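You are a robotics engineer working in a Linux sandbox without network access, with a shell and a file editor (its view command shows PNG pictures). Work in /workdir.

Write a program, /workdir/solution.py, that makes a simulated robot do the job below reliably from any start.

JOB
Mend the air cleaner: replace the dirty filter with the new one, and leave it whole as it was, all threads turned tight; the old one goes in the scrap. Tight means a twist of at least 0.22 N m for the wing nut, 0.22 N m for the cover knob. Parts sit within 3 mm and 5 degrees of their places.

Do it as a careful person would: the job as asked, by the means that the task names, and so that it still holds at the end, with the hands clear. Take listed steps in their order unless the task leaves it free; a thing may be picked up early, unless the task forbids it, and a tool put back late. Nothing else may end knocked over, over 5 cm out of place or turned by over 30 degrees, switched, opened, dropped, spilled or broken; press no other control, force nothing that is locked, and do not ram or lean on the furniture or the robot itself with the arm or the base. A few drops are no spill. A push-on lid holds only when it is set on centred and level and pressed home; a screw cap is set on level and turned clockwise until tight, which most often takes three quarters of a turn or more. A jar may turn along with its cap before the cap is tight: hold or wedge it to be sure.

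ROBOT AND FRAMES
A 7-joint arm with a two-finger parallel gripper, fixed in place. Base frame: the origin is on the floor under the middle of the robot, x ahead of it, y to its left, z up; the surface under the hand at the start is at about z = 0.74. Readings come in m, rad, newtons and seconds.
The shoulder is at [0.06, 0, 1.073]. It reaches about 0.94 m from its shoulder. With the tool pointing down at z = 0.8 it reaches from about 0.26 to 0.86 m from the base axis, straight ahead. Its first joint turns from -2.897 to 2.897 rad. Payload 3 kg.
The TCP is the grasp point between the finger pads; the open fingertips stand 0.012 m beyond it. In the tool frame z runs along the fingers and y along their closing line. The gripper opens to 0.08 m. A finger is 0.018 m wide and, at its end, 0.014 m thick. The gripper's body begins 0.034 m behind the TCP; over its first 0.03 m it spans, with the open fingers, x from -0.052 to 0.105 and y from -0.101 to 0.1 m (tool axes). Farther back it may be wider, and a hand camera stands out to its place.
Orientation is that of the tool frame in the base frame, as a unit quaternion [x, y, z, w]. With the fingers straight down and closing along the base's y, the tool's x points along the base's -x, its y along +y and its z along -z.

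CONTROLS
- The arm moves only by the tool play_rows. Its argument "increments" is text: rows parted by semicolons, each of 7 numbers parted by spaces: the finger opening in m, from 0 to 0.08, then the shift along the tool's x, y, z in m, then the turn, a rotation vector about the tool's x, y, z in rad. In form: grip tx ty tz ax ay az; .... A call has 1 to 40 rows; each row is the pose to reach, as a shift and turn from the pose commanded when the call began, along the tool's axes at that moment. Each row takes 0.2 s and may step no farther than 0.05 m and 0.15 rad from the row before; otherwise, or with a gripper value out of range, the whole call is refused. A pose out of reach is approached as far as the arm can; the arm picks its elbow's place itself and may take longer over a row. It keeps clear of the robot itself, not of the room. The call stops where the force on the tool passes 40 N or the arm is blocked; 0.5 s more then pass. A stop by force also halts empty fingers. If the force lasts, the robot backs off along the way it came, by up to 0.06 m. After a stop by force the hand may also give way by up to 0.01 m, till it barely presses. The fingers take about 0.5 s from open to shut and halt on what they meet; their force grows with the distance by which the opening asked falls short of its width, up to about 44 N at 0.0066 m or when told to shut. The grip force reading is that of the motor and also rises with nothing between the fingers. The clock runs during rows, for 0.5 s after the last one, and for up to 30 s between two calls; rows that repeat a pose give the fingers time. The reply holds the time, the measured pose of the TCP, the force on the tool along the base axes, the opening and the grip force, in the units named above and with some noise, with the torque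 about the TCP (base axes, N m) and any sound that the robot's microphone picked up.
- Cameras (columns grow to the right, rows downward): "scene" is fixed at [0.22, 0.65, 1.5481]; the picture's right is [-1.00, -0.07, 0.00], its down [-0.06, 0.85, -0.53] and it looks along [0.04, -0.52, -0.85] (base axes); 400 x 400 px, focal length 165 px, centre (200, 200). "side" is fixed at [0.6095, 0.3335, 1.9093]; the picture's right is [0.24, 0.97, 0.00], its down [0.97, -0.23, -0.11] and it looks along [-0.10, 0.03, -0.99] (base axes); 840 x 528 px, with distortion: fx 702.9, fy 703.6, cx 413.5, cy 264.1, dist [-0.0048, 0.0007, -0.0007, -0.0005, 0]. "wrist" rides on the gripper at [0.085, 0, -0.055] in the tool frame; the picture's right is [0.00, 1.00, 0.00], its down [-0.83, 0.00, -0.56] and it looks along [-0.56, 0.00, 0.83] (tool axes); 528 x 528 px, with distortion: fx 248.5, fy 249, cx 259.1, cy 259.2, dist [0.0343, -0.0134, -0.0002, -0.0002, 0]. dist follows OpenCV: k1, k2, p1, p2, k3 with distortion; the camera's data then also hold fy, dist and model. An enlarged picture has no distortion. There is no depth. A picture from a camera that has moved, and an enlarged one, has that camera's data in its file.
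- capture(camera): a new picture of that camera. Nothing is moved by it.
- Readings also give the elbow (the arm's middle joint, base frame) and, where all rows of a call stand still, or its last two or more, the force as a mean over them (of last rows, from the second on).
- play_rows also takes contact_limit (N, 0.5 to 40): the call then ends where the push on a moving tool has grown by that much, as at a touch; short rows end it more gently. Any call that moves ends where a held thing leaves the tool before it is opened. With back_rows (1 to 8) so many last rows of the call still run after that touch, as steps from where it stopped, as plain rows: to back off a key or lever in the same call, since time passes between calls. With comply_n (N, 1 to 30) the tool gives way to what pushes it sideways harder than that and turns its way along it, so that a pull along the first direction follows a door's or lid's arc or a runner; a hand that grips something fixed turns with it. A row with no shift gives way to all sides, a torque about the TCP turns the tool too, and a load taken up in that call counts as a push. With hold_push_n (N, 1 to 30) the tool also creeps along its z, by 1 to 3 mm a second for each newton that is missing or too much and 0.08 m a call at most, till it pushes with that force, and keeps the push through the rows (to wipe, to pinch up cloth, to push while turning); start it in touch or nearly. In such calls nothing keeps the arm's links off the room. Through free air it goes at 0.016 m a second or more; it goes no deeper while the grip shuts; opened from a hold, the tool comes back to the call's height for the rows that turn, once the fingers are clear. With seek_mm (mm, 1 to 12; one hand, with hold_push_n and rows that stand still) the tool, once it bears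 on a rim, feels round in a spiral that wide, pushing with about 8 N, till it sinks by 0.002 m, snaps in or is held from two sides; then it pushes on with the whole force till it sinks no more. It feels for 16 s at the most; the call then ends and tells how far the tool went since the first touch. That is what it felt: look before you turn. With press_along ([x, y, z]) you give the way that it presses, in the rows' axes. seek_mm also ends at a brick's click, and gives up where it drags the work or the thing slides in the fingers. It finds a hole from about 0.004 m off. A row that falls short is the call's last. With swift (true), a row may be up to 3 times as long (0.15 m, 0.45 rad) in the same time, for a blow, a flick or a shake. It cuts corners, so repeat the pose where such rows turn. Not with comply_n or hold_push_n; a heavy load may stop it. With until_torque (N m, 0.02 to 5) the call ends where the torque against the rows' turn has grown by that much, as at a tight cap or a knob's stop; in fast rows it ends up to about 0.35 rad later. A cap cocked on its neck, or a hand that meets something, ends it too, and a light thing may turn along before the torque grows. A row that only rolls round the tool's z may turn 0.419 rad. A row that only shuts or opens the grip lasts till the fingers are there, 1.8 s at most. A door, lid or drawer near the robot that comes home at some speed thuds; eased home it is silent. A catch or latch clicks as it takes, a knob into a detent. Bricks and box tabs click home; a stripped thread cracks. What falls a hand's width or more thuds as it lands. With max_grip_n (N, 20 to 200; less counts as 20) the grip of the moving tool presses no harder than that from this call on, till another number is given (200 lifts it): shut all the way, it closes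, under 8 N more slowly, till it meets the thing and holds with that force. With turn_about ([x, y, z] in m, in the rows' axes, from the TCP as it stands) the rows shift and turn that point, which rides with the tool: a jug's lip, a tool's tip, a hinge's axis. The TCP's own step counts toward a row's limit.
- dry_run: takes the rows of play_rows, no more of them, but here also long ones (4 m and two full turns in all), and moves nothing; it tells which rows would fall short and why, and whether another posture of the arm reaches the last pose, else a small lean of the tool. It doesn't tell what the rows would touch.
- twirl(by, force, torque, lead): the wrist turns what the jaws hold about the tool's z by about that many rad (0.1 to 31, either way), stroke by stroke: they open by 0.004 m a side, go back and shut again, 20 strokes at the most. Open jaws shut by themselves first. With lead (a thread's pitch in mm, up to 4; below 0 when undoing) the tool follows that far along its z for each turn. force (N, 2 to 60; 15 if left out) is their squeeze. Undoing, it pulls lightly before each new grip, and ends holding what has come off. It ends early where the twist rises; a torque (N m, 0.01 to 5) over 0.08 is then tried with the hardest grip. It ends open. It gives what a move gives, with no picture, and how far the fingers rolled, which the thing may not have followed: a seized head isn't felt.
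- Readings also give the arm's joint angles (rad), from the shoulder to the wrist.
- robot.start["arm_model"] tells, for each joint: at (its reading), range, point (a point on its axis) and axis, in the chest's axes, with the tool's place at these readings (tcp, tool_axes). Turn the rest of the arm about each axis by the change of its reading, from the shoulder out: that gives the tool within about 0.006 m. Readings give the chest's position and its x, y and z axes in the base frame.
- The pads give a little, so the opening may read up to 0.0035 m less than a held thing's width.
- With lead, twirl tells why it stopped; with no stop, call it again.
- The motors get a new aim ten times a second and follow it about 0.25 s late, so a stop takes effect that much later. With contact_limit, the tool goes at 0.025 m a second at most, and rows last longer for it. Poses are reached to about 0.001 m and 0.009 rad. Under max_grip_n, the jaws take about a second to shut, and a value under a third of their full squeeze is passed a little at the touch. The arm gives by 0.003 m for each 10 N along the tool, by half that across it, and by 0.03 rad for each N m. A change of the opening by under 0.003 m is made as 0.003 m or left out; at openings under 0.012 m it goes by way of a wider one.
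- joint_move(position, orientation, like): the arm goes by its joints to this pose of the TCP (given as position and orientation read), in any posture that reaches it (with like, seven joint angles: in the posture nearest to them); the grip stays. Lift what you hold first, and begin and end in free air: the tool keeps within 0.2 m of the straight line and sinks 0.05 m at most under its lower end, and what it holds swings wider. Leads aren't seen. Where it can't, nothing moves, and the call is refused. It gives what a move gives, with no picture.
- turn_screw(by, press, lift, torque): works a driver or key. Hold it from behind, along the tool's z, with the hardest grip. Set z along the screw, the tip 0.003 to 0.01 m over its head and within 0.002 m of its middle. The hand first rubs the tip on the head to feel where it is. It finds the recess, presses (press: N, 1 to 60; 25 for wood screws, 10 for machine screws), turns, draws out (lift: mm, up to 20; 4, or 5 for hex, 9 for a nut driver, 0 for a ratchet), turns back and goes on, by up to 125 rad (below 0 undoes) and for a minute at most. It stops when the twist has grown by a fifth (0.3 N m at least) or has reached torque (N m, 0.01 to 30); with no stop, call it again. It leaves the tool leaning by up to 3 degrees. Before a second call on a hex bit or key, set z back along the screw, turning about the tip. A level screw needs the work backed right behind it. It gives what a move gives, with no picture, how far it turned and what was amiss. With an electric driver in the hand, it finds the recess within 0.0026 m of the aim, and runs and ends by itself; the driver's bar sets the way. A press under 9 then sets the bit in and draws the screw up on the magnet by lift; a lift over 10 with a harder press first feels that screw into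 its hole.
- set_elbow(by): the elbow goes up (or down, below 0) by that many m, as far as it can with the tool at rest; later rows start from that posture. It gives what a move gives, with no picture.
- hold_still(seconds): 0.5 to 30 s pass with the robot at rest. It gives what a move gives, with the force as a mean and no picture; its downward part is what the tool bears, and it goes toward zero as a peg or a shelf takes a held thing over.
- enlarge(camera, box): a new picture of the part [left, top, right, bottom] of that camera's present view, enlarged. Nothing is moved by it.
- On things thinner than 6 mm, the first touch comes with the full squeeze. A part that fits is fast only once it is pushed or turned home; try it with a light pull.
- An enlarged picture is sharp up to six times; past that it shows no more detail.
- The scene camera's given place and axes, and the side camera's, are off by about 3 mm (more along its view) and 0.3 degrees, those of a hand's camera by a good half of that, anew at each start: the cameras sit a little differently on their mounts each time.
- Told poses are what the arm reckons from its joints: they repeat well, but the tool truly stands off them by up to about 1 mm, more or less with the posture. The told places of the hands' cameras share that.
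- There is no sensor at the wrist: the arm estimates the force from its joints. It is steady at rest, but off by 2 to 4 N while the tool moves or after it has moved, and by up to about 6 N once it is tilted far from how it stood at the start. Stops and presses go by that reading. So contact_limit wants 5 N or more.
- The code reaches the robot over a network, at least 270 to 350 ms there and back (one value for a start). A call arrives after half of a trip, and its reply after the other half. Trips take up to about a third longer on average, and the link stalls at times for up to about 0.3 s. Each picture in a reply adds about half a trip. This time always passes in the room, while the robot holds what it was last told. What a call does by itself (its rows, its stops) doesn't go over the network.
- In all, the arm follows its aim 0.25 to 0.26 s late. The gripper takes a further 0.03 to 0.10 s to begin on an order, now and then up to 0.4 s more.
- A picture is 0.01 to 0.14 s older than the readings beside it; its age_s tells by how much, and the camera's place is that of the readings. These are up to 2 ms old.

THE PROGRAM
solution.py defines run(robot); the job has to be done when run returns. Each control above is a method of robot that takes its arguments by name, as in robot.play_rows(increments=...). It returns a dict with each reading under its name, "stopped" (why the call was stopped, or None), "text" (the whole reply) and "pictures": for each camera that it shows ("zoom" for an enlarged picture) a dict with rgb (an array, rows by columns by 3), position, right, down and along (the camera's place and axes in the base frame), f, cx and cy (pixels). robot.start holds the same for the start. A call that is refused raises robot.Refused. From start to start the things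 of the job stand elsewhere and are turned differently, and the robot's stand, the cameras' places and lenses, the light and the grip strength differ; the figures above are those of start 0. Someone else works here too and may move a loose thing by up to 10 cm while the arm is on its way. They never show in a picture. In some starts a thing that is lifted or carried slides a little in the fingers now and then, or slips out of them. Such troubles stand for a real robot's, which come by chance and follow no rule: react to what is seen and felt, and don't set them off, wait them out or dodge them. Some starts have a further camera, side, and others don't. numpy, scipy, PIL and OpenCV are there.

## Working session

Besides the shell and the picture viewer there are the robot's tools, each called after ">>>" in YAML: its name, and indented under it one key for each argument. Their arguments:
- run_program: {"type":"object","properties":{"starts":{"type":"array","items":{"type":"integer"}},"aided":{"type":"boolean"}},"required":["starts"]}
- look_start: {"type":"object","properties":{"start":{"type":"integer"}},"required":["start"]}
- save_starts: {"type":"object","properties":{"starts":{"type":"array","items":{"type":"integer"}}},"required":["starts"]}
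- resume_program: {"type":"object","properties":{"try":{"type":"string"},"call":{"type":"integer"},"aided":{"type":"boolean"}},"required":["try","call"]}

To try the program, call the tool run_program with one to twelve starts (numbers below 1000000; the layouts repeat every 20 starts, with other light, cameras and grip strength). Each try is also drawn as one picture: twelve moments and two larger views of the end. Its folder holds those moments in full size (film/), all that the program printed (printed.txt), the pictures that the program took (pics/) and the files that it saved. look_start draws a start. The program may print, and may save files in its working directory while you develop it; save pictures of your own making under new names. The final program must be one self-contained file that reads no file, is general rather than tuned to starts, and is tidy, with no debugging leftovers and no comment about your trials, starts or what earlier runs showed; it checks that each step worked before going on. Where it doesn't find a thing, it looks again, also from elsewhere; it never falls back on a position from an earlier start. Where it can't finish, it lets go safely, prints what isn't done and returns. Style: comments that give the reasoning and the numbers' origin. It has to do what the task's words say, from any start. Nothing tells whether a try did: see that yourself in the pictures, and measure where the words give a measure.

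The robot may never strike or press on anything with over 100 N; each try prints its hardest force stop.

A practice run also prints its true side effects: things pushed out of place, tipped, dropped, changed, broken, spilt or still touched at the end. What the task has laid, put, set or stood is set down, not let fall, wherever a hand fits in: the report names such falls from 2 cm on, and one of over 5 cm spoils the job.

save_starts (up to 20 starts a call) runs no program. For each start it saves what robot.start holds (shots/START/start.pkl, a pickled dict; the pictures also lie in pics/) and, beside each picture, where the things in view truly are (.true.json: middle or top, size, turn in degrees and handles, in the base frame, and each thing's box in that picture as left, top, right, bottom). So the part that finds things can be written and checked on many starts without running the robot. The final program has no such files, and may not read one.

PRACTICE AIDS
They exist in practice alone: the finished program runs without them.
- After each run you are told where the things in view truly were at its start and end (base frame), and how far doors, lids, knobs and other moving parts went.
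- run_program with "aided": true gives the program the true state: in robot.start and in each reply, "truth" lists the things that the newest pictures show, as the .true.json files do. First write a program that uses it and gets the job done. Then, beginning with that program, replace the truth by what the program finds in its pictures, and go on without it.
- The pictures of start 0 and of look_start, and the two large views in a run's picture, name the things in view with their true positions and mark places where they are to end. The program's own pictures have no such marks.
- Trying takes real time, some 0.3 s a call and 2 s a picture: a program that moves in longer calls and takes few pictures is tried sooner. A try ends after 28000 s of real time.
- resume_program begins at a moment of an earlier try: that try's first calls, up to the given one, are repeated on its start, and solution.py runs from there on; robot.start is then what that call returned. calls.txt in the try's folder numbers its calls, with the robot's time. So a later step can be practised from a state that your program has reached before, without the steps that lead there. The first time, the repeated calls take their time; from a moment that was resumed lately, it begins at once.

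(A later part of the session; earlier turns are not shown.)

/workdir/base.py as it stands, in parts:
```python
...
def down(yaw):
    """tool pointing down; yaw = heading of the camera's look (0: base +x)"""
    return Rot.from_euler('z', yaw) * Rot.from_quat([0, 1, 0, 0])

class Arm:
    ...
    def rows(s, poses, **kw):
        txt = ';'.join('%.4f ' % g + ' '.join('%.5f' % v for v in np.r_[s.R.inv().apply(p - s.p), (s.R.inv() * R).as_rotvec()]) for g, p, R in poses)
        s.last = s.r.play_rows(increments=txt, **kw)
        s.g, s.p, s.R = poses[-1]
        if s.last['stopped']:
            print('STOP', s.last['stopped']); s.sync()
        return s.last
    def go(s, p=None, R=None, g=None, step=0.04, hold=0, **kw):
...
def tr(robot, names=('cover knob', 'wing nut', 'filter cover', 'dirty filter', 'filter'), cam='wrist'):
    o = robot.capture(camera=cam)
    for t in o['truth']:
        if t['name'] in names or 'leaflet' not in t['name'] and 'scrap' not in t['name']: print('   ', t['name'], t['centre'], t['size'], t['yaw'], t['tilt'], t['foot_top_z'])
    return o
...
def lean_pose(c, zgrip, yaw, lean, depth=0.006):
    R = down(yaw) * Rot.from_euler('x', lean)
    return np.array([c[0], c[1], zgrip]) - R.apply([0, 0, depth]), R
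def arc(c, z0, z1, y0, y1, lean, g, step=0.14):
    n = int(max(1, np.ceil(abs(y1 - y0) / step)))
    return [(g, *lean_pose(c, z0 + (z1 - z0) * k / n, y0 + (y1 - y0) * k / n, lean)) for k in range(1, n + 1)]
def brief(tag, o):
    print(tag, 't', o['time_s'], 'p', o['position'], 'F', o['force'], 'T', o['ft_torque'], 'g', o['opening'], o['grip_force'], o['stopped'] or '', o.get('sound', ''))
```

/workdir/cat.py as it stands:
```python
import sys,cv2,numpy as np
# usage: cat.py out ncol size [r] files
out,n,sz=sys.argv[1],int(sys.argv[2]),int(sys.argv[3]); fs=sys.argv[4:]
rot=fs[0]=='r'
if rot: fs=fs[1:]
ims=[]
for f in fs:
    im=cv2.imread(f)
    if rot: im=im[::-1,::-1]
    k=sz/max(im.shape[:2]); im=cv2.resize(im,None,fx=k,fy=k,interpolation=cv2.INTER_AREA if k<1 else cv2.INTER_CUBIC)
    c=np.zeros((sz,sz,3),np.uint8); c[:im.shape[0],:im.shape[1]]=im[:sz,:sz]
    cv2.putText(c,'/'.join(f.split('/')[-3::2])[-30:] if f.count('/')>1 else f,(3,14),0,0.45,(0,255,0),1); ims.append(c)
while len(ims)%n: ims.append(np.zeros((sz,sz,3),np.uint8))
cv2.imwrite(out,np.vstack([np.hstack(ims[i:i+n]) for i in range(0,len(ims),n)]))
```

```bash
cd /workdir; tail -2 runs/006_start0/calls.txt; cat base.py > solution.py; cat >> solution.py <<'E'
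def run(robot):
    a = Arm(robot); a.g = 0.054
    c = np.array([0.575, 0.2, 0.0])
    Y = np.radians(-35)
    a.go(c + [0, 0, 0.846], down(Y))
    o = a.go(c + [0, 0, 0.841], down(Y)); brief('down', o)
    o = a.go(g=0.0, max_grip_n=25, hold=1); brief('grip', o); tr(robot)
    o = a.go(c + [0, 0, 0.90], step=0.004, contact_limit=6); brief('lift', o); tr(robot)
    robot.enlarge(camera='wrist', box=[160, 240, 360, 440])
    a.go([0.40, 0.24, 0.9], down(0)); a.go([0.40, 0.24, 0.775]);
    o = a.go([0.40, 0.24, 0.75], step=0.002, contact_limit=5); brief('touch', o); tr(robot)
    a.go(g=0.054, hold=1); a.go([0.40, 0.24, 0.81]); tr(robot)
    robot.enlarge(camera='wrist', box=[190, 190, 330, 330])
    a.go([0.40, 0.24, 0.9], g=0.08); a.go(c + [0, 0, 0.9]); 
    o = a.go(c + [0, 0, 0.86]); tr(robot)
    o = a.go(c + [0, 0, 0.82], step=0.002, contact_limit=5); brief('at filter', o); tr(robot)
E
```

```text
142 529.5 s play_rows
143 530.0 s capture
```

>>> resume_program:
  try: "006_start0"
  call: 142
  aided: true

```text
start 0: the program ran to its end; ended at 562 s after 21 calls; force stops 0; side effects: none; picture: runs/007_start0/film.png
truly, at the start (base frame, m): filter middle [0.489, 0.136, 0.756], turned -50.0 degrees; filter cover middle [0.575, 0.2, 0.817], turned -90.0 degrees; cover knob middle [0.575, 0.2, 0.862], turned -90.0 degrees; scrap top [0.575, -0.025, 0.744], turned -90.0 degrees
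truly, at the end (base frame, m): filter middle [0.489, 0.136, 0.756], turned -50.0 degrees; filter cover middle [0.471, 0.4, 0.773], turned -90.0 degrees; wing nut middle [0.4, 0.239, 0.749], turned 90.0 degrees; cover knob middle [0.45, 0.299, 0.752], turned -87.0 degrees; dirty filter middle [0.575, 0.2, 0.8], turned -90.0 degrees; scrap top [0.575, -0.025, 0.744], turned -90.0 degrees; scrap tray middle [0.575, -0.025, 0.755], turned -90.0 degrees; air cleaner leaflet middle [0.843, 0.517, 0.873], turned -107.0 degrees
, 0.036, 0.025] -87.0 0 [0.74, 0.765]
    dirty filter [0.575, 0.2, 0.8] [0.056, 0.056, 0.032] -90.0 0 [0.784, 0.816]
STOP stopped in row 11: the force on the tool changed by as much as was asked; the commanded pose now lies on the row's line, as far along as the tool got
touch t 546.6 p [0.4002, 0.2395, 0.7573] F [0.8, -0.2, 0.0] T [-0.04, 0.05, -0.13] g 0.0389 26.0 stopped in row 11: the force on the tool changed by as much as was asked; the commanded pose now lies on the row's line, as far along as the tool got 
    filter [0.489, 0.136, 0.756] [0.056, 0.056, 0.032] -50.0 0 [0.74, 0.772]
    filter cover [0.471, 0.4, 0.773] [0.086, 0.084, 0.066] -90.0 0 [0.74, 0.806]
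    wing nut [0.4, 0.239, 0.749] [0.04, 0.016, 0.018] 90.0 0 [0.74, 0.759]
    cover knob [0.45, 0.299, 0.752] [0.036, 0.036, 0.025] -87.0 0 [0.74, 0.765]
    dirty filter [0.575, 0.2, 0.8] [0.056, 0.056, 0.032] -90.0 0 [0.784, 0.816]
    filter [0.489, 0.136, 0.756] [0.056, 0.056, 0.032] -50.0 0 [0.74, 0.772]
    filter cover [0.471, 0.4, 0.773] [0.086, 0.084, 0.066] -90.0 0 [0.74, 0.806]
    wing nut [0.4, 0.239, 0.749] [0.04, 0.016, 0.018] 90.0 0 [0.74, 0.758]
    cover knob [0.45, 0.299, 0.752] [0.036, 0.036, 0.025] -87.0 0 [0.74, 0.765]
    dirty filter [0.575, 0.2, 0.8] [0.056, 0.056, 0.032] -90.0 0 [0.784, 0.816]
    filter [0.489, 0.136, 0.756] [0.056, 0.056, 0.032] -50.0 0 [0.74, 0.772]
    filter cover [0.471, 0.4, 0.773] [0.086, 0.084, 0.066] -90.0 0 [0.74, 0.806]
    wing nut [0.4, 0.239, 0.749] [0.04, 0.016, 0.018] 90.0 0 [0.74, 0.758]
    cover knob [0.45, 0.299, 0.752] [0.036, 0.036, 0.025] -87.0 0 [0.74, 0.765]
    dirty filter [0.575, 0.2, 0.8] [0.056, 0.056, 0.032] -90.0 0 [0.784, 0.816]
STOP stopped in row 20: the force on the tool changed by as much as was asked; the commanded pose now lies on the row's line, as far along as the tool got
at filter t 561.4 p [0.5757, 0.2003, 0.8269] F [0.9, -0.4, -0.7] T [-0.02, 0.06, -0.03] g 0.0798 0.1 stopped in row 20: the force on the tool changed by as much as was asked; the commanded pose now lies on the row's line, as far along as the tool got 
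    filter [0.489, 0.136, 0.756] [0.056, 0.056, 0.032] -50.0 0 [0.74, 0.772]
    filter cover [0.471, 0.4, 0.773] [0.086, 0.084, 0.066] -90.0 0 [0.74, 0.806]
    wing nut [0.4, 0.239, 0.749] [0.04, 0.016, 0.018] 90.0 0 [0.74, 0.758]
    cover knob [0.45, 0.299, 0.752] [0.036, 0.036, 0.025] -87.0 0 [0.74, 0.765]
    dirty filter [0.575, 0.2, 0.8] [0.056, 0.056, 0.032] -90.0 0 [0.784, 0.816]
```

```bash
cd /workdir; grep -v "    filter\|cover knob" runs/007_start0/printed.txt | cut -c1-250; tail -3 runs/007_start0/calls.txt;  P=runs/007_start0/pics; python3 cat.py v.png 4 480 r $(ls $P/*.png | tail -8)
```

```text
down t 532.0 p [0.5755, 0.1999, 0.8409] F [0.6, -0.9, -0.6] T [-0.02, 0.25, -0.23] g 0.0546 0.1  
grip t 534.0 p [0.5754, 0.1999, 0.8408] F [1.0, -0.8, -0.3] T [-0.04, 0.21, -0.27] g 0.0389 21.6  
    wing nut [0.575, 0.2, 0.833] [0.04, 0.016, 0.018] 55.0 0 [0.823, 0.842]
    dirty filter [0.575, 0.2, 0.8] [0.056, 0.056, 0.032] -90.0 0 [0.784, 0.816]
lift t 538.5 p [0.5757, 0.1999, 0.8994] F [1.3, 0.0, 0.6] T [-0.24, 0.05, -0.1] g 0.0389 25.8  
    wing nut [0.576, 0.2, 0.891] [0.04, 0.016, 0.018] 55.0 0 [0.882, 0.9]
    dirty filter [0.575, 0.2, 0.8] [0.056, 0.056, 0.032] -90.0 0 [0.784, 0.816]
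STOP stopped in row 11: the force on the tool changed by as much as was asked; the commanded pose now lies on the row's line, as far along as the tool got
touch t 546.6 p [0.4002, 0.2395, 0.7573] F [0.8, -0.2, 0.0] T [-0.04, 0.05, -0.13] g 0.0389 26.0 stopped in row 11: the force on the tool changed by as much as was asked; the commanded pose now lies on the row's line, as far along as the tool got 
    wing nut [0.4, 0.239, 0.749] [0.04, 0.016, 0.018] 90.0 0 [0.74, 0.759]
    dirty filter [0.575, 0.2, 0.8] [0.056, 0.056, 0.032] -90.0 0 [0.784, 0.816]
    wing nut [0.4, 0.239, 0.749] [0.04, 0.016, 0.018] 90.0 0 [0.74, 0.758]
    dirty filter [0.575, 0.2, 0.8] [0.056, 0.056, 0.032] -90.0 0 [0.784, 0.816]
    wing nut [0.4, 0.239, 0.749] [0.04, 0.016, 0.018] 90.0 0 [0.74, 0.758]
    dirty filter [0.575, 0.2, 0.8] [0.056, 0.056, 0.032] -90.0 0 [0.784, 0.816]
STOP stopped in row 20: the force on the tool changed by as much as was asked; the commanded pose now lies on the row's line, as far along as the tool got
at filter t 561.4 p [0.5757, 0.2003, 0.8269] F [0.9, -0.4, -0.7] T [-0.02, 0.06, -0.03] g 0.0798 0.1 stopped in row 20: the force on the tool changed by as much as was asked; the commanded pose now lies on the row's line, as far along as the tool got
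    wing nut [0.4, 0.239, 0.749] [0.04, 0.016, 0.018] 90.0 0 [0.74, 0.758]
    dirty filter [0.575, 0.2, 0.8] [0.056, 0.056, 0.032] -90.0 0 [0.784, 0.816]
161 556.4 s capture
162 561.4 s play_rows
163 561.8 s capture
```

View /workdir/v.png

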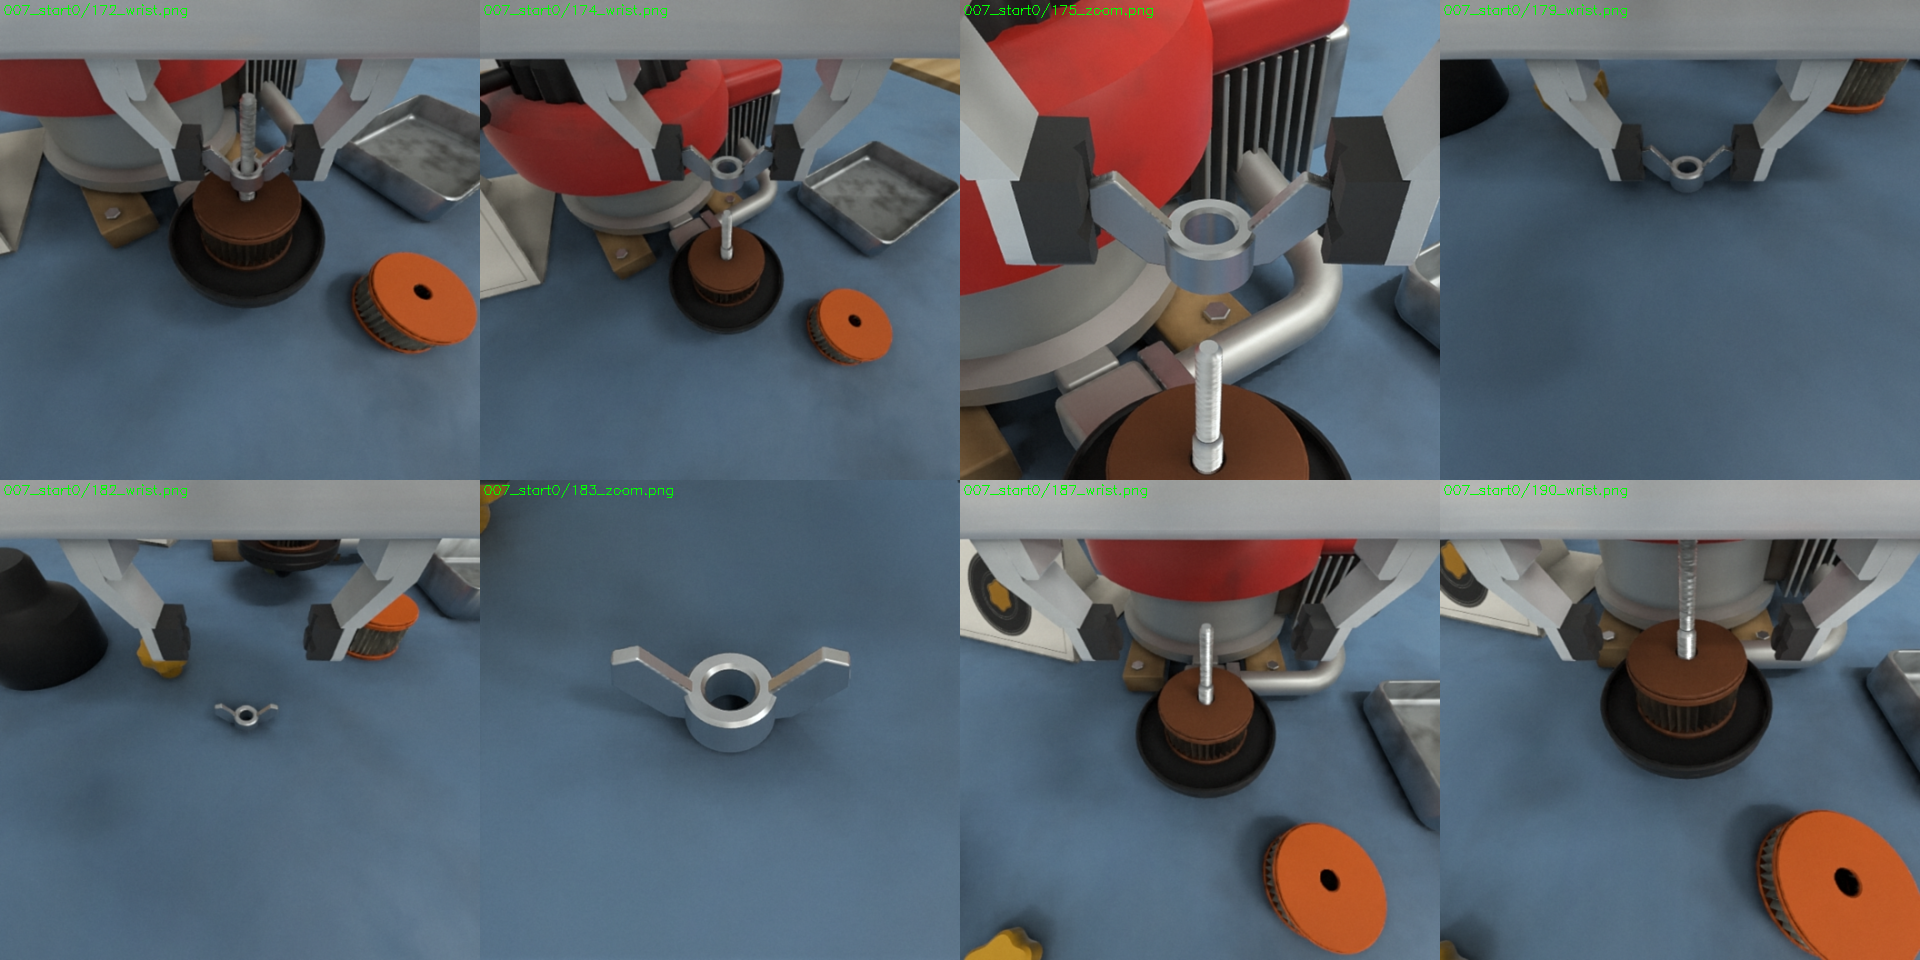

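```bash
cd /workdir; cat >> base.py <<'E'
def pitched(yaw, pitch):
    return down(yaw) * Rot.from_euler('y', pitch)
E
cat base.py > solution.py; cat >> solution.py <<'E'
def run(robot):
    a = Arm(robot)
    c = np.array([0.575, 0.2, 0.0])
    a.go(c + [0, 0, 0.90]); a.go(R=down(1.5)); a.go(R=down(np.pi))
    for p in (25, 35, 45):
        R = pitched(np.pi, np.radians(p)); print(R.apply([0, 0, 1]), R.apply([0.085, 0, -0.055]))
        a.go(c + [0, 0, 0.88], R); a.go(c + [0, 0, 0.835], step=0.01)
        o = a.go(c + [0, 0, 0.798], step=0.002, contact_limit=5); brief(str(p), o); print(o['joint angles'], o['elbow']); robot.capture(camera='wrist')
        robot.enlarge(camera='side', box=[230, 240, 430, 440])
        a.go(c + [0, 0, 0.88])
E
```

```text
(no output)
```

>>> resume_program:
  try: "007_start0"
  call: 162
  aided: true

```text
start 0: the program ran to its end; ended at 598 s after 21 calls; force stops 0; side effects: none; picture: runs/008_start0/film.png
truly, at the start (base frame, m): filter middle [0.489, 0.136, 0.756], turned -50.0 degrees; filter cover middle [0.575, 0.2, 0.817], turned -90.0 degrees; cover knob middle [0.575, 0.2, 0.862], turned -90.0 degrees; scrap top [0.575, -0.025, 0.744], turned -90.0 degrees
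truly, at the end (base frame, m): filter middle [0.489, 0.136, 0.756], turned -50.0 degrees; filter cover middle [0.471, 0.4, 0.773], turned -90.0 degrees; cover knob middle [0.45, 0.299, 0.752], turned -87.0 degrees; dirty filter middle [0.575, 0.2, 0.8], turned -90.0 degrees; scrap top [0.575, -0.025, 0.744], turned -90.0 degrees; scrap tray middle [0.575, -0.025, 0.755], turned -90.0 degrees; air cleaner leaflet middle [0.843, 0.517, 0.873], turned -107.0 degrees
[ 4.22618262e-01 -5.17558102e-17 -9.06307787e-01] [ 5.37921575e-02 -6.58763935e-18  8.57694805e-02]
STOP stopped in row 8: the force on the tool changed by as much as was asked; the commanded pose now lies on the row's line, as far along as the tool got
25 t 575.3 p [0.5744, 0.1993, 0.8241] F [-0.3, -2.2, -1.4] T [0.04, -0.01, -0.1] g 0.0798 0.1 stopped in row 8: the force on the tool changed by as much as was asked; the commanded pose now lies on the row's line, as far along as the tool got 
[0.058, 0.442, 0.201, 2.26, -1.477, 0.176, -1.485] [0.2671, 0.028, 1.3239]
[ 5.73576436e-01 -7.02428547e-17 -8.19152044e-01] [ 3.80812198e-02 -4.66360439e-18  9.38073595e-02]
STOP stopped in row 17: the force on the tool changed by as much as was asked; the commanded pose now lies on the row's line, as far along as the tool got
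35 t 585.4 p [0.5754, 0.2009, 0.8055] F [-0.6, -1.0, -0.6] T [-0.02, -0.2, -0.1] g 0.0798 0.0 stopped in row 17: the force on the tool changed by as much as was asked; the commanded pose now lies on the row's line, as far along as the tool got 
[0.082, 0.49, 0.222, 2.201, -2.082, 0.283, -0.871] [0.2782, 0.0362, 1.314]
[ 7.07106781e-01 -8.65956056e-17 -7.07106781e-01] [ 2.12132034e-02 -2.59786817e-18  9.89949494e-02]
STOP stopped in row 17: the force on the tool changed by as much as was asked; the commanded pose now lies on the row's line, as far along as the tool got
45 t 595.4 p [0.5744, 0.2, 0.8051] F [-1.2, -1.3, 0.0] T [0.08, -0.25, -0.06] g 0.0798 0.1 stopped in row 17: the force on the tool changed by as much as was asked; the commanded pose now lies on the row's line, as far along as the tool got 
[0.093, 0.475, 0.267, 2.255, -2.391, 0.469, -0.548] [0.2719, 0.0418, 1.318]
```

```bash
cd /workdir; tail -3 runs/008_start0/calls.txt;  P=runs/008_start0/pics; python3 cat.py v.png 4 480 r $(ls $P/*.png | tail -6) runs/008_start0/film/1[01]*
```

```text
181 595.8 s capture
182 596.4 s enlarge
183 597.9 s play_rows
```

View /workdir/v.png

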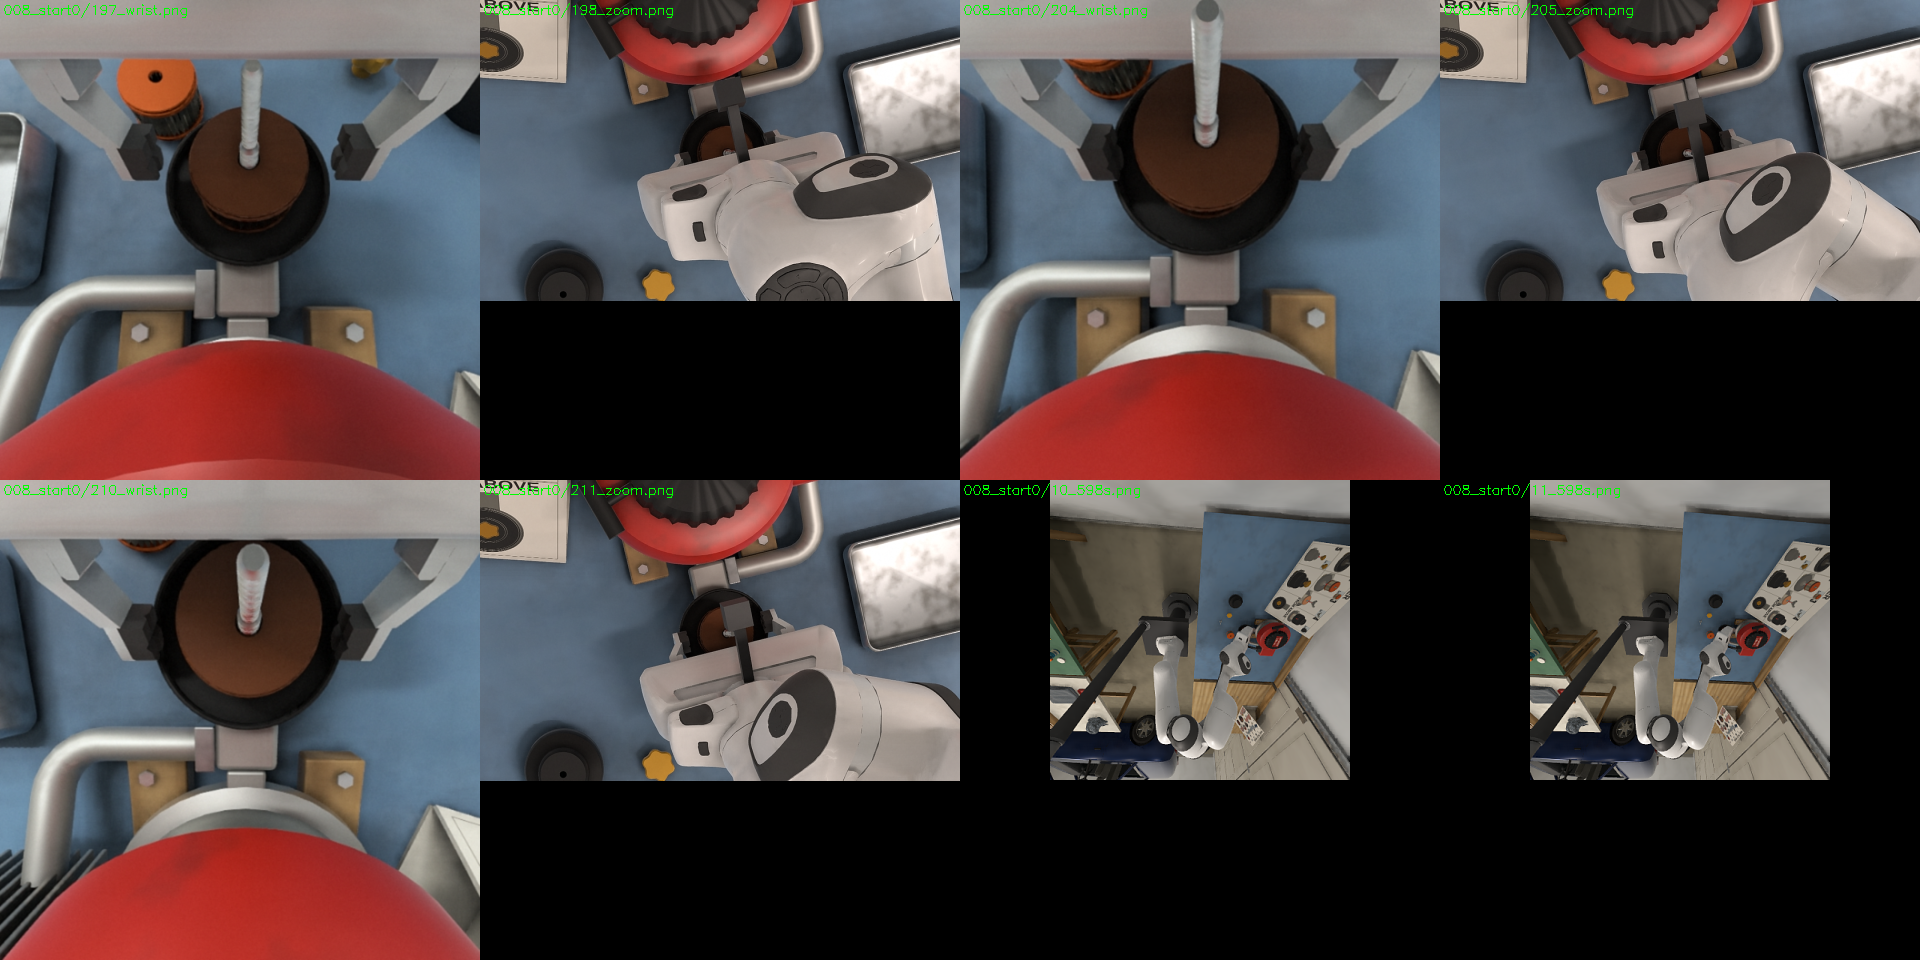

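```bash
cd /workdir; cat base.py > solution.py; cat >> solution.py <<'E'
def run(robot):
    a = Arm(robot)
    c = np.array([0.575, 0.2, 0.0])
    R = pitched(np.radians(155), np.radians(35))
    off = -R.apply([0, 0, 0.005])
    def P(x, y, z): return np.array([x, y, z]) + off
    def J(o): print('   q', o['joint angles'])
    J(a.go(P(.575, .2, 0.88), R, g=0.072)); a.go(P(.575, .2, 0.835), step=0.01)
    o = a.go(P(.575, .2, 0.81), step=0.002, contact_limit=5); brief('down', o); J(o)
    o = a.go(g=0.0, max_grip_n=22, hold=1); brief('grip', o); tr(robot)
    o = a.go(P(.575, .2, 0.90), step=0.004, contact_limit=8); brief('lift', o); tr(robot)
    J(a.go(P(.575, -0.025, 0.9))); J(a.go(P(.575, -0.025, 0.785)))
    o = a.go(P(.575, -0.025, 0.76), step=0.002, contact_limit=5); brief('touch', o); tr(robot)
    a.go(g=0.072, hold=1); a.go(P(.575, -0.025, 0.88))
    a.go(P(.489, .136, 0.88)); tr(robot)
    R2 = pitched(np.radians(155), np.radians(35))
    o = a.go(P(.489, .136, 0.80)); o = a.go(P(.489, .136, 0.766), step=0.003, contact_limit=5); brief('at new', o); J(o)
    o = a.go(g=0.0, max_grip_n=22, hold=1); brief('grip', o); tr(robot)
    a.go(P(.489, .136, 0.90)); a.go(P(.575, .2, 0.90)); tr(robot)
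    robot.enlarge(camera='wrist', box=[160, 260, 360, 460])
    o = a.go(P(.575, .2, 0.86), step=0.002, contact_limit=5); brief('half', o); tr(robot)
    robot.enlarge(camera='wrist', box=[160, 260, 360, 460])
    o = a.go(P(.575, .2, 0.80), step=0.002, contact_limit=5); brief('seat', o); tr(robot)
    a.go(g=0.072, hold=1); a.go(P(.575, .2, 0.90)); tr(robot)
    J(a.go(c + [0, 0, 0.92], down(np.radians(155)))); J(a.go([0.40, 0.2395, 0.9], down(0), g=0.054))
    a.go([0.40, 0.2395, 0.79]); a.go([0.40, 0.2395, 0.757], step=0.01)
    o = a.go(g=0.0, max_grip_n=25, hold=1); brief('grip nut', o); tr(robot)
    a.go([0.40, 0.2395, 0.89]); a.go(c + [0, 0, 0.89], down(np.radians(45))); tr(robot)
    o = a.go(c + [0, 0, 0.83], step=0.002, contact_limit=5); brief('on cone', o); tr(robot)
E
```

```text
(no output)
```

>>> resume_program:
  try: "008_start0"
  call: 183
  aided: true

```text
start 0: the program ran to its end; ended at 680 s after 42 calls; force stops 0; side effects: air nut is still touched; picture: runs/009_start0/film.png
truly, at the start (base frame, m): filter middle [0.489, 0.136, 0.756], turned -50.0 degrees; filter cover middle [0.575, 0.2, 0.817], turned -90.0 degrees; cover knob middle [0.575, 0.2, 0.862], turned -90.0 degrees; scrap top [0.575, -0.025, 0.744], turned -90.0 degrees
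truly, at the end (base frame, m): filter middle [0.574, 0.2, 0.8], turned -50.0 degrees; filter cover middle [0.471, 0.4, 0.773], turned -90.0 degrees; wing nut middle [0.575, 0.2, 0.833], turned 135.0 degrees; cover knob middle [0.45, 0.299, 0.752], turned -87.0 degrees; scrap top [0.575, -0.025, 0.744], turned -90.0 degrees; scrap tray middle [0.575, -0.025, 0.755], turned -90.0 degrees; air cleaner leaflet middle [0.843, 0.517, 0.873], turned -107.0 degrees
lies on the row's line, as far along as the tool got 
    filter [0.574, 0.2, 0.8] [0.056, 0.056, 0.032] -50.0 0 [0.784, 0.816]
    filter cover [0.471, 0.4, 0.773] [0.086, 0.084, 0.066] -90.0 0 [0.74, 0.806]
    cover knob [0.45, 0.299, 0.752] [0.036, 0.036, 0.025] -87.0 0 [0.74, 0.765]
    dirty filter [0.574, -0.025, 0.76] [0.056, 0.056, 0.032] -90.0 0 [0.744, 0.776]
    filter [0.574, 0.2, 0.8] [0.056, 0.056, 0.032] -50.0 0 [0.784, 0.816]
    filter cover [0.471, 0.4, 0.773] [0.086, 0.084, 0.066] -90.0 0 [0.74, 0.806]
    cover knob [0.45, 0.299, 0.752] [0.036, 0.036, 0.025] -87.0 0 [0.74, 0.765]
    dirty filter [0.574, -0.025, 0.76] [0.056, 0.056, 0.032] -90.0 0 [0.744, 0.776]
   q [-0.093, 0.248, 0.468, 2.206, -0.171, 0.717, -2.217]
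   q [0.157, -0.079, 0.469, 2.674, 0.058, 0.539, 0.578]
grip nut t 667.3 p [0.4003, 0.2389, 0.7565] F [0.9, -0.4, -0.3] T [-0.12, 0.06, -0.19] g 0.0389 25.6  
    filter [0.574, 0.2, 0.8] [0.056, 0.056, 0.032] -50.0 0 [0.784, 0.816]
    filter cover [0.471, 0.4, 0.773] [0.086, 0.084, 0.066] -90.0 0 [0.74, 0.806]
    wing nut [0.4, 0.239, 0.749] [0.04, 0.016, 0.018] 90.0 0 [0.74, 0.759]
    cover knob [0.45, 0.299, 0.752] [0.036, 0.036, 0.025] -87.0 0 [0.74, 0.765]
    dirty filter [0.574, -0.025, 0.76] [0.056, 0.056, 0.032] -90.0 0 [0.744, 0.776]
    filter [0.574, 0.2, 0.8] [0.056, 0.056, 0.032] -50.0 0 [0.784, 0.816]
    filter cover [0.471, 0.4, 0.773] [0.086, 0.084, 0.066] -90.0 0 [0.74, 0.806]
    wing nut [0.575, 0.2, 0.883] [0.04, 0.016, 0.018] 134.0 0 [0.873, 0.892]
    cover knob [0.45, 0.299, 0.752] [0.036, 0.036, 0.025] -87.0 0 [0.74, 0.765]
    dirty filter [0.574, -0.025, 0.76] [0.056, 0.056, 0.032] -90.0 0 [0.744, 0.776]
STOP stopped in row 28: the force on the tool changed by as much as was asked; the commanded pose now lies on the row's line, as far along as the tool got
on cone t 679.5 p [0.575, 0.2006, 0.8402] F [-0.2, -0.3, 0.1] T [-0.05, 0.04, -0.11] g 0.0389 25.7 stopped in row 28: the force on the tool changed by as much as was asked; the commanded pose now lies on the row's line, as far along as the tool got 
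    filter [0.574, 0.2, 0.8] [0.056, 0.056, 0.032] -50.0 0 [0.784, 0.816]
    filter cover [0.471, 0.4, 0.773] [0.086, 0.084, 0.066] -90.0 0 [0.74, 0.806]
    wing nut [0.575, 0.2, 0.833] [0.04, 0.016, 0.018] 135.0 0 [0.823, 0.842]
    cover knob [0.45, 0.299, 0.752] [0.036, 0.036, 0.025] -87.0 0 [0.74, 0.765]
    dirty filter [0.574, -0.025, 0.76] [0.056, 0.056, 0.032] -90.0 0 [0.744, 0.776]
```

```bash
cd /workdir; grep -v "    filter cover\|cover knob" runs/009_start0/printed.txt | cut -c1-150; tail -3 runs/009_start0/calls.txt;  P=runs/009_start0/pics; python3 cat.py v.png 5 380 r $(ls $P/*.png | tail -15)
```

```text
   q [0.159, 0.264, 0.244, 2.323, -1.368, 0.508, -1.098]
down t 605.0 p [0.5729, 0.2011, 0.8137] F [-0.3, -0.9, -0.7] T [0.1, 0.02, 0.01] g 0.0718 0.1  
   q [0.194, 0.447, 0.201, 2.248, -1.593, 0.508, -0.874]
grip t 607.1 p [0.5728, 0.201, 0.8137] F [-0.2, -0.9, -0.7] T [0.1, 0.0, 0.0] g 0.0552 21.4  
    filter [0.489, 0.136, 0.756] [0.056, 0.056, 0.032] -50.0 0 [0.74, 0.772]
    dirty filter [0.575, 0.2, 0.8] [0.056, 0.056, 0.032] -90.0 0 [0.784, 0.816]
lift t 613.3 p [0.5725, 0.2008, 0.9035] F [-0.2, -1.1, -1.0] T [0.13, -0.18, -0.02] g 0.0552 21.6  
    filter [0.489, 0.136, 0.756] [0.056, 0.056, 0.032] -50.0 0 [0.74, 0.772]
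    dirty filter [0.575, 0.2, 0.89] [0.056, 0.056, 0.032] -90.0 0 [0.874, 0.906]
   q [-0.126, 0.138, -0.021, 2.44, -1.744, 0.166, -1.148]
   q [-0.173, 0.454, 0.079, 2.285, -2.264, 0.29, -0.593]
STOP stopped in row 11: the force on the tool changed by as much as was asked; the commanded pose now lies on the row's line, as far along as the tool
touch t 620.6 p [0.5716, -0.0233, 0.7736] F [-0.5, -0.2, -0.6] T [-0.14, -0.07, -0.09] g 0.0552 21.3 stopped in row 11: the force on the tool changed 
    filter [0.489, 0.136, 0.756] [0.056, 0.056, 0.032] -50.0 0 [0.74, 0.772]
    dirty filter [0.574, -0.025, 0.76] [0.056, 0.056, 0.032] -90.0 0 [0.744, 0.776]
    filter [0.489, 0.136, 0.756] [0.056, 0.056, 0.032] -50.0 0 [0.74, 0.772]
    wing nut [0.4, 0.239, 0.749] [0.04, 0.016, 0.018] 90.0 0 [0.74, 0.758]
    dirty filter [0.574, -0.025, 0.76] [0.056, 0.056, 0.032] -90.0 0 [0.744, 0.776]
at new t 631.1 p [0.4867, 0.1364, 0.77] F [0.4, -0.7, 0.0] T [0.08, -0.11, -0.12] g 0.0722 0.0  
   q [0.15, 0.403, 0.178, 2.477, -1.981, 0.513, -0.485]
grip t 633.2 p [0.4867, 0.1364, 0.7699] F [0.4, -0.8, -0.1] T [0.08, -0.1, -0.12] g 0.055 21.4  
    filter [0.489, 0.136, 0.756] [0.056, 0.056, 0.032] -50.0 0 [0.74, 0.772]
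    dirty filter [0.574, -0.025, 0.76] [0.056, 0.056, 0.032] -90.0 0 [0.744, 0.776]
    filter [0.574, 0.2, 0.89] [0.056, 0.056, 0.032] -50.0 0 [0.874, 0.906]
    dirty filter [0.574, -0.025, 0.76] [0.056, 0.056, 0.032] -90.0 0 [0.744, 0.776]
half t 643.3 p [0.5729, 0.2004, 0.8638] F [-0.7, -0.6, -0.4] T [-0.07, -0.15, -0.04] g 0.055 21.6  
    filter [0.575, 0.199, 0.85] [0.056, 0.056, 0.032] -50.0 0 [0.834, 0.866]
    dirty filter [0.574, -0.025, 0.76] [0.056, 0.056, 0.032] -90.0 0 [0.744, 0.776]
STOP stopped in row 28: the force on the tool changed by as much as was asked; the commanded pose now lies on the row's line, as far along as the tool
seat t 650.9 p [0.5724, 0.2007, 0.8137] F [0.5, -1.0, 0.6] T [-0.02, -0.15, -0.07] g 0.055 21.9 stopped in row 28: the force on the tool changed by as
    filter [0.574, 0.2, 0.8] [0.056, 0.056, 0.032] -50.0 0 [0.784, 0.816]
    dirty filter [0.574, -0.025, 0.76] [0.056, 0.056, 0.032] -90.0 0 [0.744, 0.776]
    filter [0.574, 0.2, 0.8] [0.056, 0.056, 0.032] -50.0 0 [0.784, 0.816]
    dirty filter [0.574, -0.025, 0.76] [0.056, 0.056, 0.032] -90.0 0 [0.744, 0.776]
   q [-0.093, 0.248, 0.468, 2.206, -0.171, 0.717, -2.217]
   q [0.157, -0.079, 0.469, 2.674, 0.058, 0.539, 0.578]
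grip nut t 667.3 p [0.4003, 0.2389, 0.7565] F [0.9, -0.4, -0.3] T [-0.12, 0.06, -0.19] g 0.0389 25.6  
    filter [0.574, 0.2, 0.8] [0.056, 0.056, 0.032] -50.0 0 [0.784, 0.816]
    wing nut [0.4, 0.239, 0.749] [0.04, 0.016, 0.018] 90.0 0 [0.74, 0.759]
    dirty filter [0.574, -0.025, 0.76] [0.056, 0.056, 0.032] -90.0 0 [0.744, 0.776]
    filter [0.574, 0.2, 0.8] [0.056, 0.056, 0.032] -50.0 0 [0.784, 0.816]
    wing nut [0.575, 0.2, 0.883] [0.04, 0.016, 0.018] 134.0 0 [0.873, 0.892]
    dirty filter [0.574, -0.025, 0.76] [0.056, 0.056, 0.032] -90.0 0 [0.744, 0.776]
STOP stopped in row 28: the force on the tool changed by as much as was asked; the commanded pose now lies on the row's line, as far along as the tool
on cone t 679.5 p [0.575, 0.2006, 0.8402] F [-0.2, -0.3, 0.1] T [-0.05, 0.04, -0.11] g 0.0389 25.7 stopped in row 28: the force on the tool changed by
    filter [0.574, 0.2, 0.8] [0.056, 0.056, 0.032] -50.0 0 [0.784, 0.816]
    wing nut [0.575, 0.2, 0.833] [0.04, 0.016, 0.018] 135.0 0 [0.823, 0.842]
    dirty filter [0.574, -0.025, 0.76] [0.056, 0.056, 0.032] -90.0 0 [0.744, 0.776]
223 672.8 s capture
224 679.5 s play_rows
225 679.9 s capture
```

View /workdir/v.png

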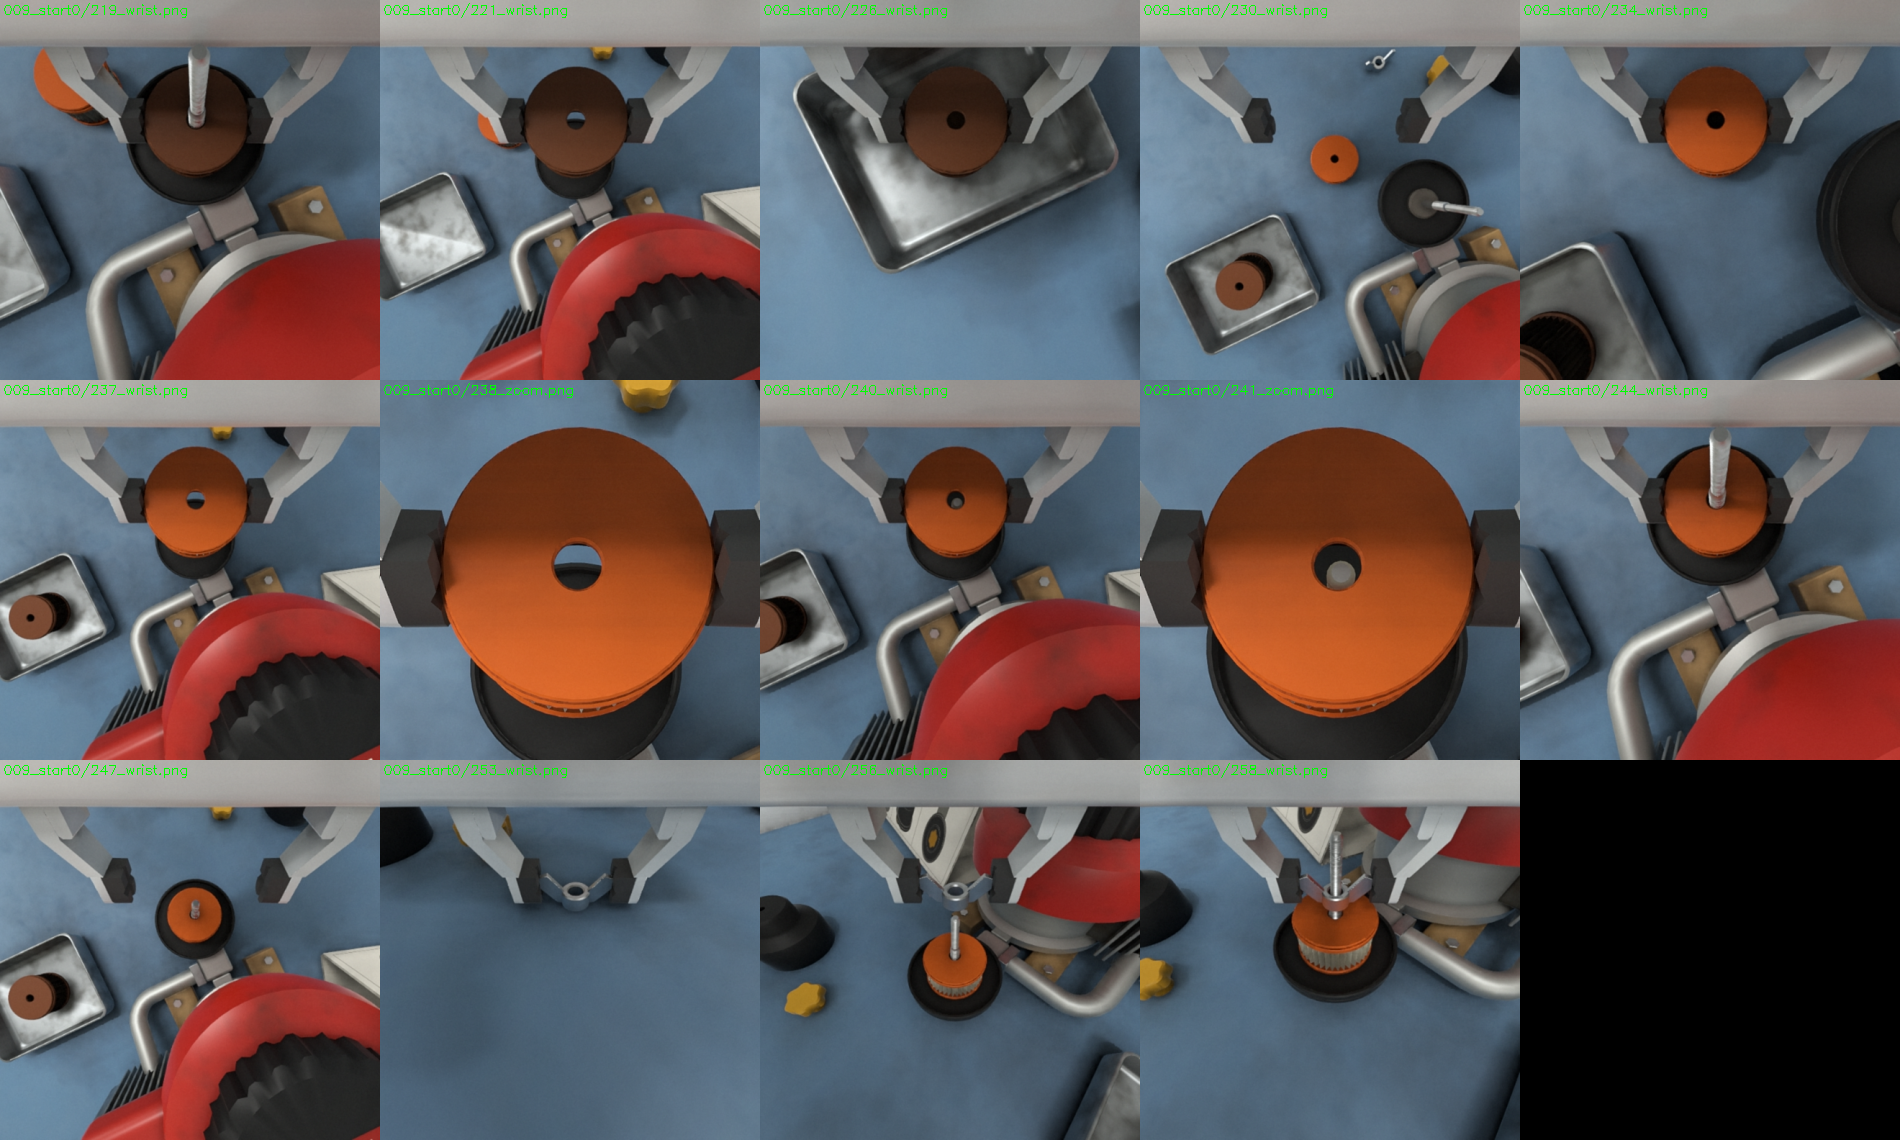

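```bash
cd /workdir; cat >> base.py <<'E'
def one(robot, name):
    o = robot.capture(camera='wrist')
    for t in o['truth']:
        if t['name'] == name: print('      ', name, t['centre'], t['yaw'], t['tilt'], t['foot_top_z']); return t
E
cat base.py > solution.py; cat >> solution.py <<'E'
def run(robot):
    a = Arm(robot); a.g = 0.0
    c = np.array([0.575, 0.2, 0.0])
    L = np.radians(8); d = np.radians
    o = a.rows(arc(c, 0.8402 - 0.006, 0.8395 - 0.006, d(45), d(-30), 0, 0.0)); brief('first', o); one(robot, 'wing nut')
    o = a.go(a.p + [0, 0, 0.003], step=0.001, contact_limit=5); brief('pull', o); one(robot, 'wing nut')
    z = 0.837
    a.go(g=0.054, hold=1); a.go(*lean_pose(c, z, d(-30), L))
    for i in range(15):
        o = a.rows(arc(c, z, z, d(-30), d(150), L, 0.054))
        o = a.go(g=0.0, max_grip_n=40, hold=1); brief('grip', o)
        z1 = z - 0.00125 / 2
        o = a.rows(arc(c, z, z1, d(150), d(-30), L, 0.0), until_torque=0.3); brief('turn', o); t = one(robot, 'wing nut')
        if o['stopped']: break
        z = z1
        o = a.go(g=0.054, hold=1)
    print(o['text'])
E
```

```text
(no output)
```

>>> resume_program:
  try: "009_start0"
  call: 224
  aided: true

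```text
start 0: the program ran to its end; ended at 788 s after 35 calls; force stops 0; side effects: air nut is still touched; picture: runs/010_start0/film.png
truly, at the start (base frame, m): filter middle [0.489, 0.136, 0.756], turned -50.0 degrees; filter cover middle [0.575, 0.2, 0.817], turned -90.0 degrees; cover knob middle [0.575, 0.2, 0.862], turned -90.0 degrees; scrap top [0.575, -0.025, 0.744], turned -90.0 degrees
truly, at the end (base frame, m): filter middle [0.574, 0.2, 0.8], turned -50.0 degrees; filter cover middle [0.471, 0.4, 0.773], turned -90.0 degrees; wing nut middle [0.575, 0.2, 0.829], turned 69.0 degrees; cover knob middle [0.45, 0.299, 0.752], turned -87.0 degrees; dirty filter middle [0.574, -0.025, 0.76], turned -90.0 degrees; scrap top [0.575, -0.025, 0.744], turned -90.0 degrees; scrap tray middle [0.575, -0.025, 0.755], turned -90.0 degrees; air cleaner leaflet middle [0.843, 0.517, 0.873], turned -107.0 degrees
05, 0.1, -0.23] g 0.0389 25.6 stopped in row 4: the force on the tool changed by as much as was asked; the commanded pose now lies on the row's line, as far along as the tool got 
       wing nut [0.575, 0.2, 0.832] 60.0 0 [0.823, 0.842]
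grip t 696.0 p [0.5752, 0.199, 0.8424] F [0.3, 0.1, -0.7] T [-0.07, 0.01, -0.3] g 0.0386 44.3  
turn t 705.1 p [0.5744, 0.2019, 0.8417] F [-3.6, 1.2, 0.7] T [-0.16, -0.2, -0.27] g 0.0384 43.9  
       wing nut [0.575, 0.2, 0.832] -120.0 0 [0.823, 0.841]
grip t 714.2 p [0.5751, 0.199, 0.8425] F [1.4, 0.1, -1.4] T [-0.09, 0.18, -0.06] g 0.0386 44.1  
turn t 719.8 p [0.5741, 0.2018, 0.8417] F [-3.6, 2.5, -0.4] T [-0.01, 0.05, -0.21] g 0.0386 44.5  
       wing nut [0.575, 0.2, 0.831] 60.0 0 [0.822, 0.84]
grip t 729.8 p [0.5748, 0.1992, 0.842] F [-0.3, -0.3, -0.5] T [-0.27, -0.03, -0.01] g 0.0386 44.1  
turn t 735.4 p [0.5744, 0.2018, 0.8414] F [-2.5, 1.6, 2.1] T [-0.17, 0.34, -0.37] g 0.0386 43.5  
       wing nut [0.575, 0.2, 0.831] -120.0 0 [0.821, 0.84]
grip t 744.9 p [0.5744, 0.1993, 0.8413] F [0.4, -0.2, -1.2] T [-0.02, 0.22, -0.25] g 0.0386 44.0  
turn t 753.0 p [0.5748, 0.2015, 0.8407] F [-3.3, -0.4, 0.2] T [-0.1, 0.11, -0.14] g 0.0386 44.2  
       wing nut [0.575, 0.2, 0.83] 60.0 0 [0.821, 0.839]
grip t 763.0 p [0.5745, 0.1992, 0.8402] F [0.3, -2.0, -1.4] T [0.14, 0.14, -0.14] g 0.0386 43.7  
turn t 768.5 p [0.5746, 0.2015, 0.8396] F [-1.7, 1.1, -1.3] T [0.01, 0.16, -0.19] g 0.0386 43.7  
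       wing nut [0.575, 0.2, 0.829] -120.0 0 [0.82, 0.839]
grip t 778.1 p [0.5751, 0.1991, 0.8396] F [1.8, -1.0, -1.1] T [-0.08, 0.2, -0.32] g 0.0386 44.0  
STOP stopped in row 23: the torque grew by the amount asked; the commanded pose is now the measured one
turn t 787.2 p [0.5742, 0.2016, 0.8391] F [0.3, -1.6, -0.3] T [0.1, 0.05, -0.06] g 0.0386 43.5 stopped in row 23: the torque grew by the amount asked; the commanded pose is now the measured one 
       wing nut [0.575, 0.2, 0.829] 69.0 0 [0.819, 0.838]
time_s: 787.2
position: [0.5742, 0.2016, 0.8391]
orientation: [0.19, 0.979, -0.069, -0.015]
force: [0.3, -1.6, -0.3]
ft_torque: [0.1, 0.05, -0.06]
opening: 0.0386
grip_force: 43.5
joint angles: [0.41, 0.422, -0.017, 2.133, -0.143, 0.695, 0.892]
elbow: [0.2478, 0.08, 1.3279]
joints allow a turn about the tool's z of: [1.92, -5.061]
chest position: [0.0, 0.0001, 1.0729]
chest axes: [[1.0, 0.0, 0.0], [0.0, 1.0, 0.0], [0.0, 0.0, 1.0]]
stopped in row 23: the torque grew by the amount asked; the commanded pose is now the measured one
```

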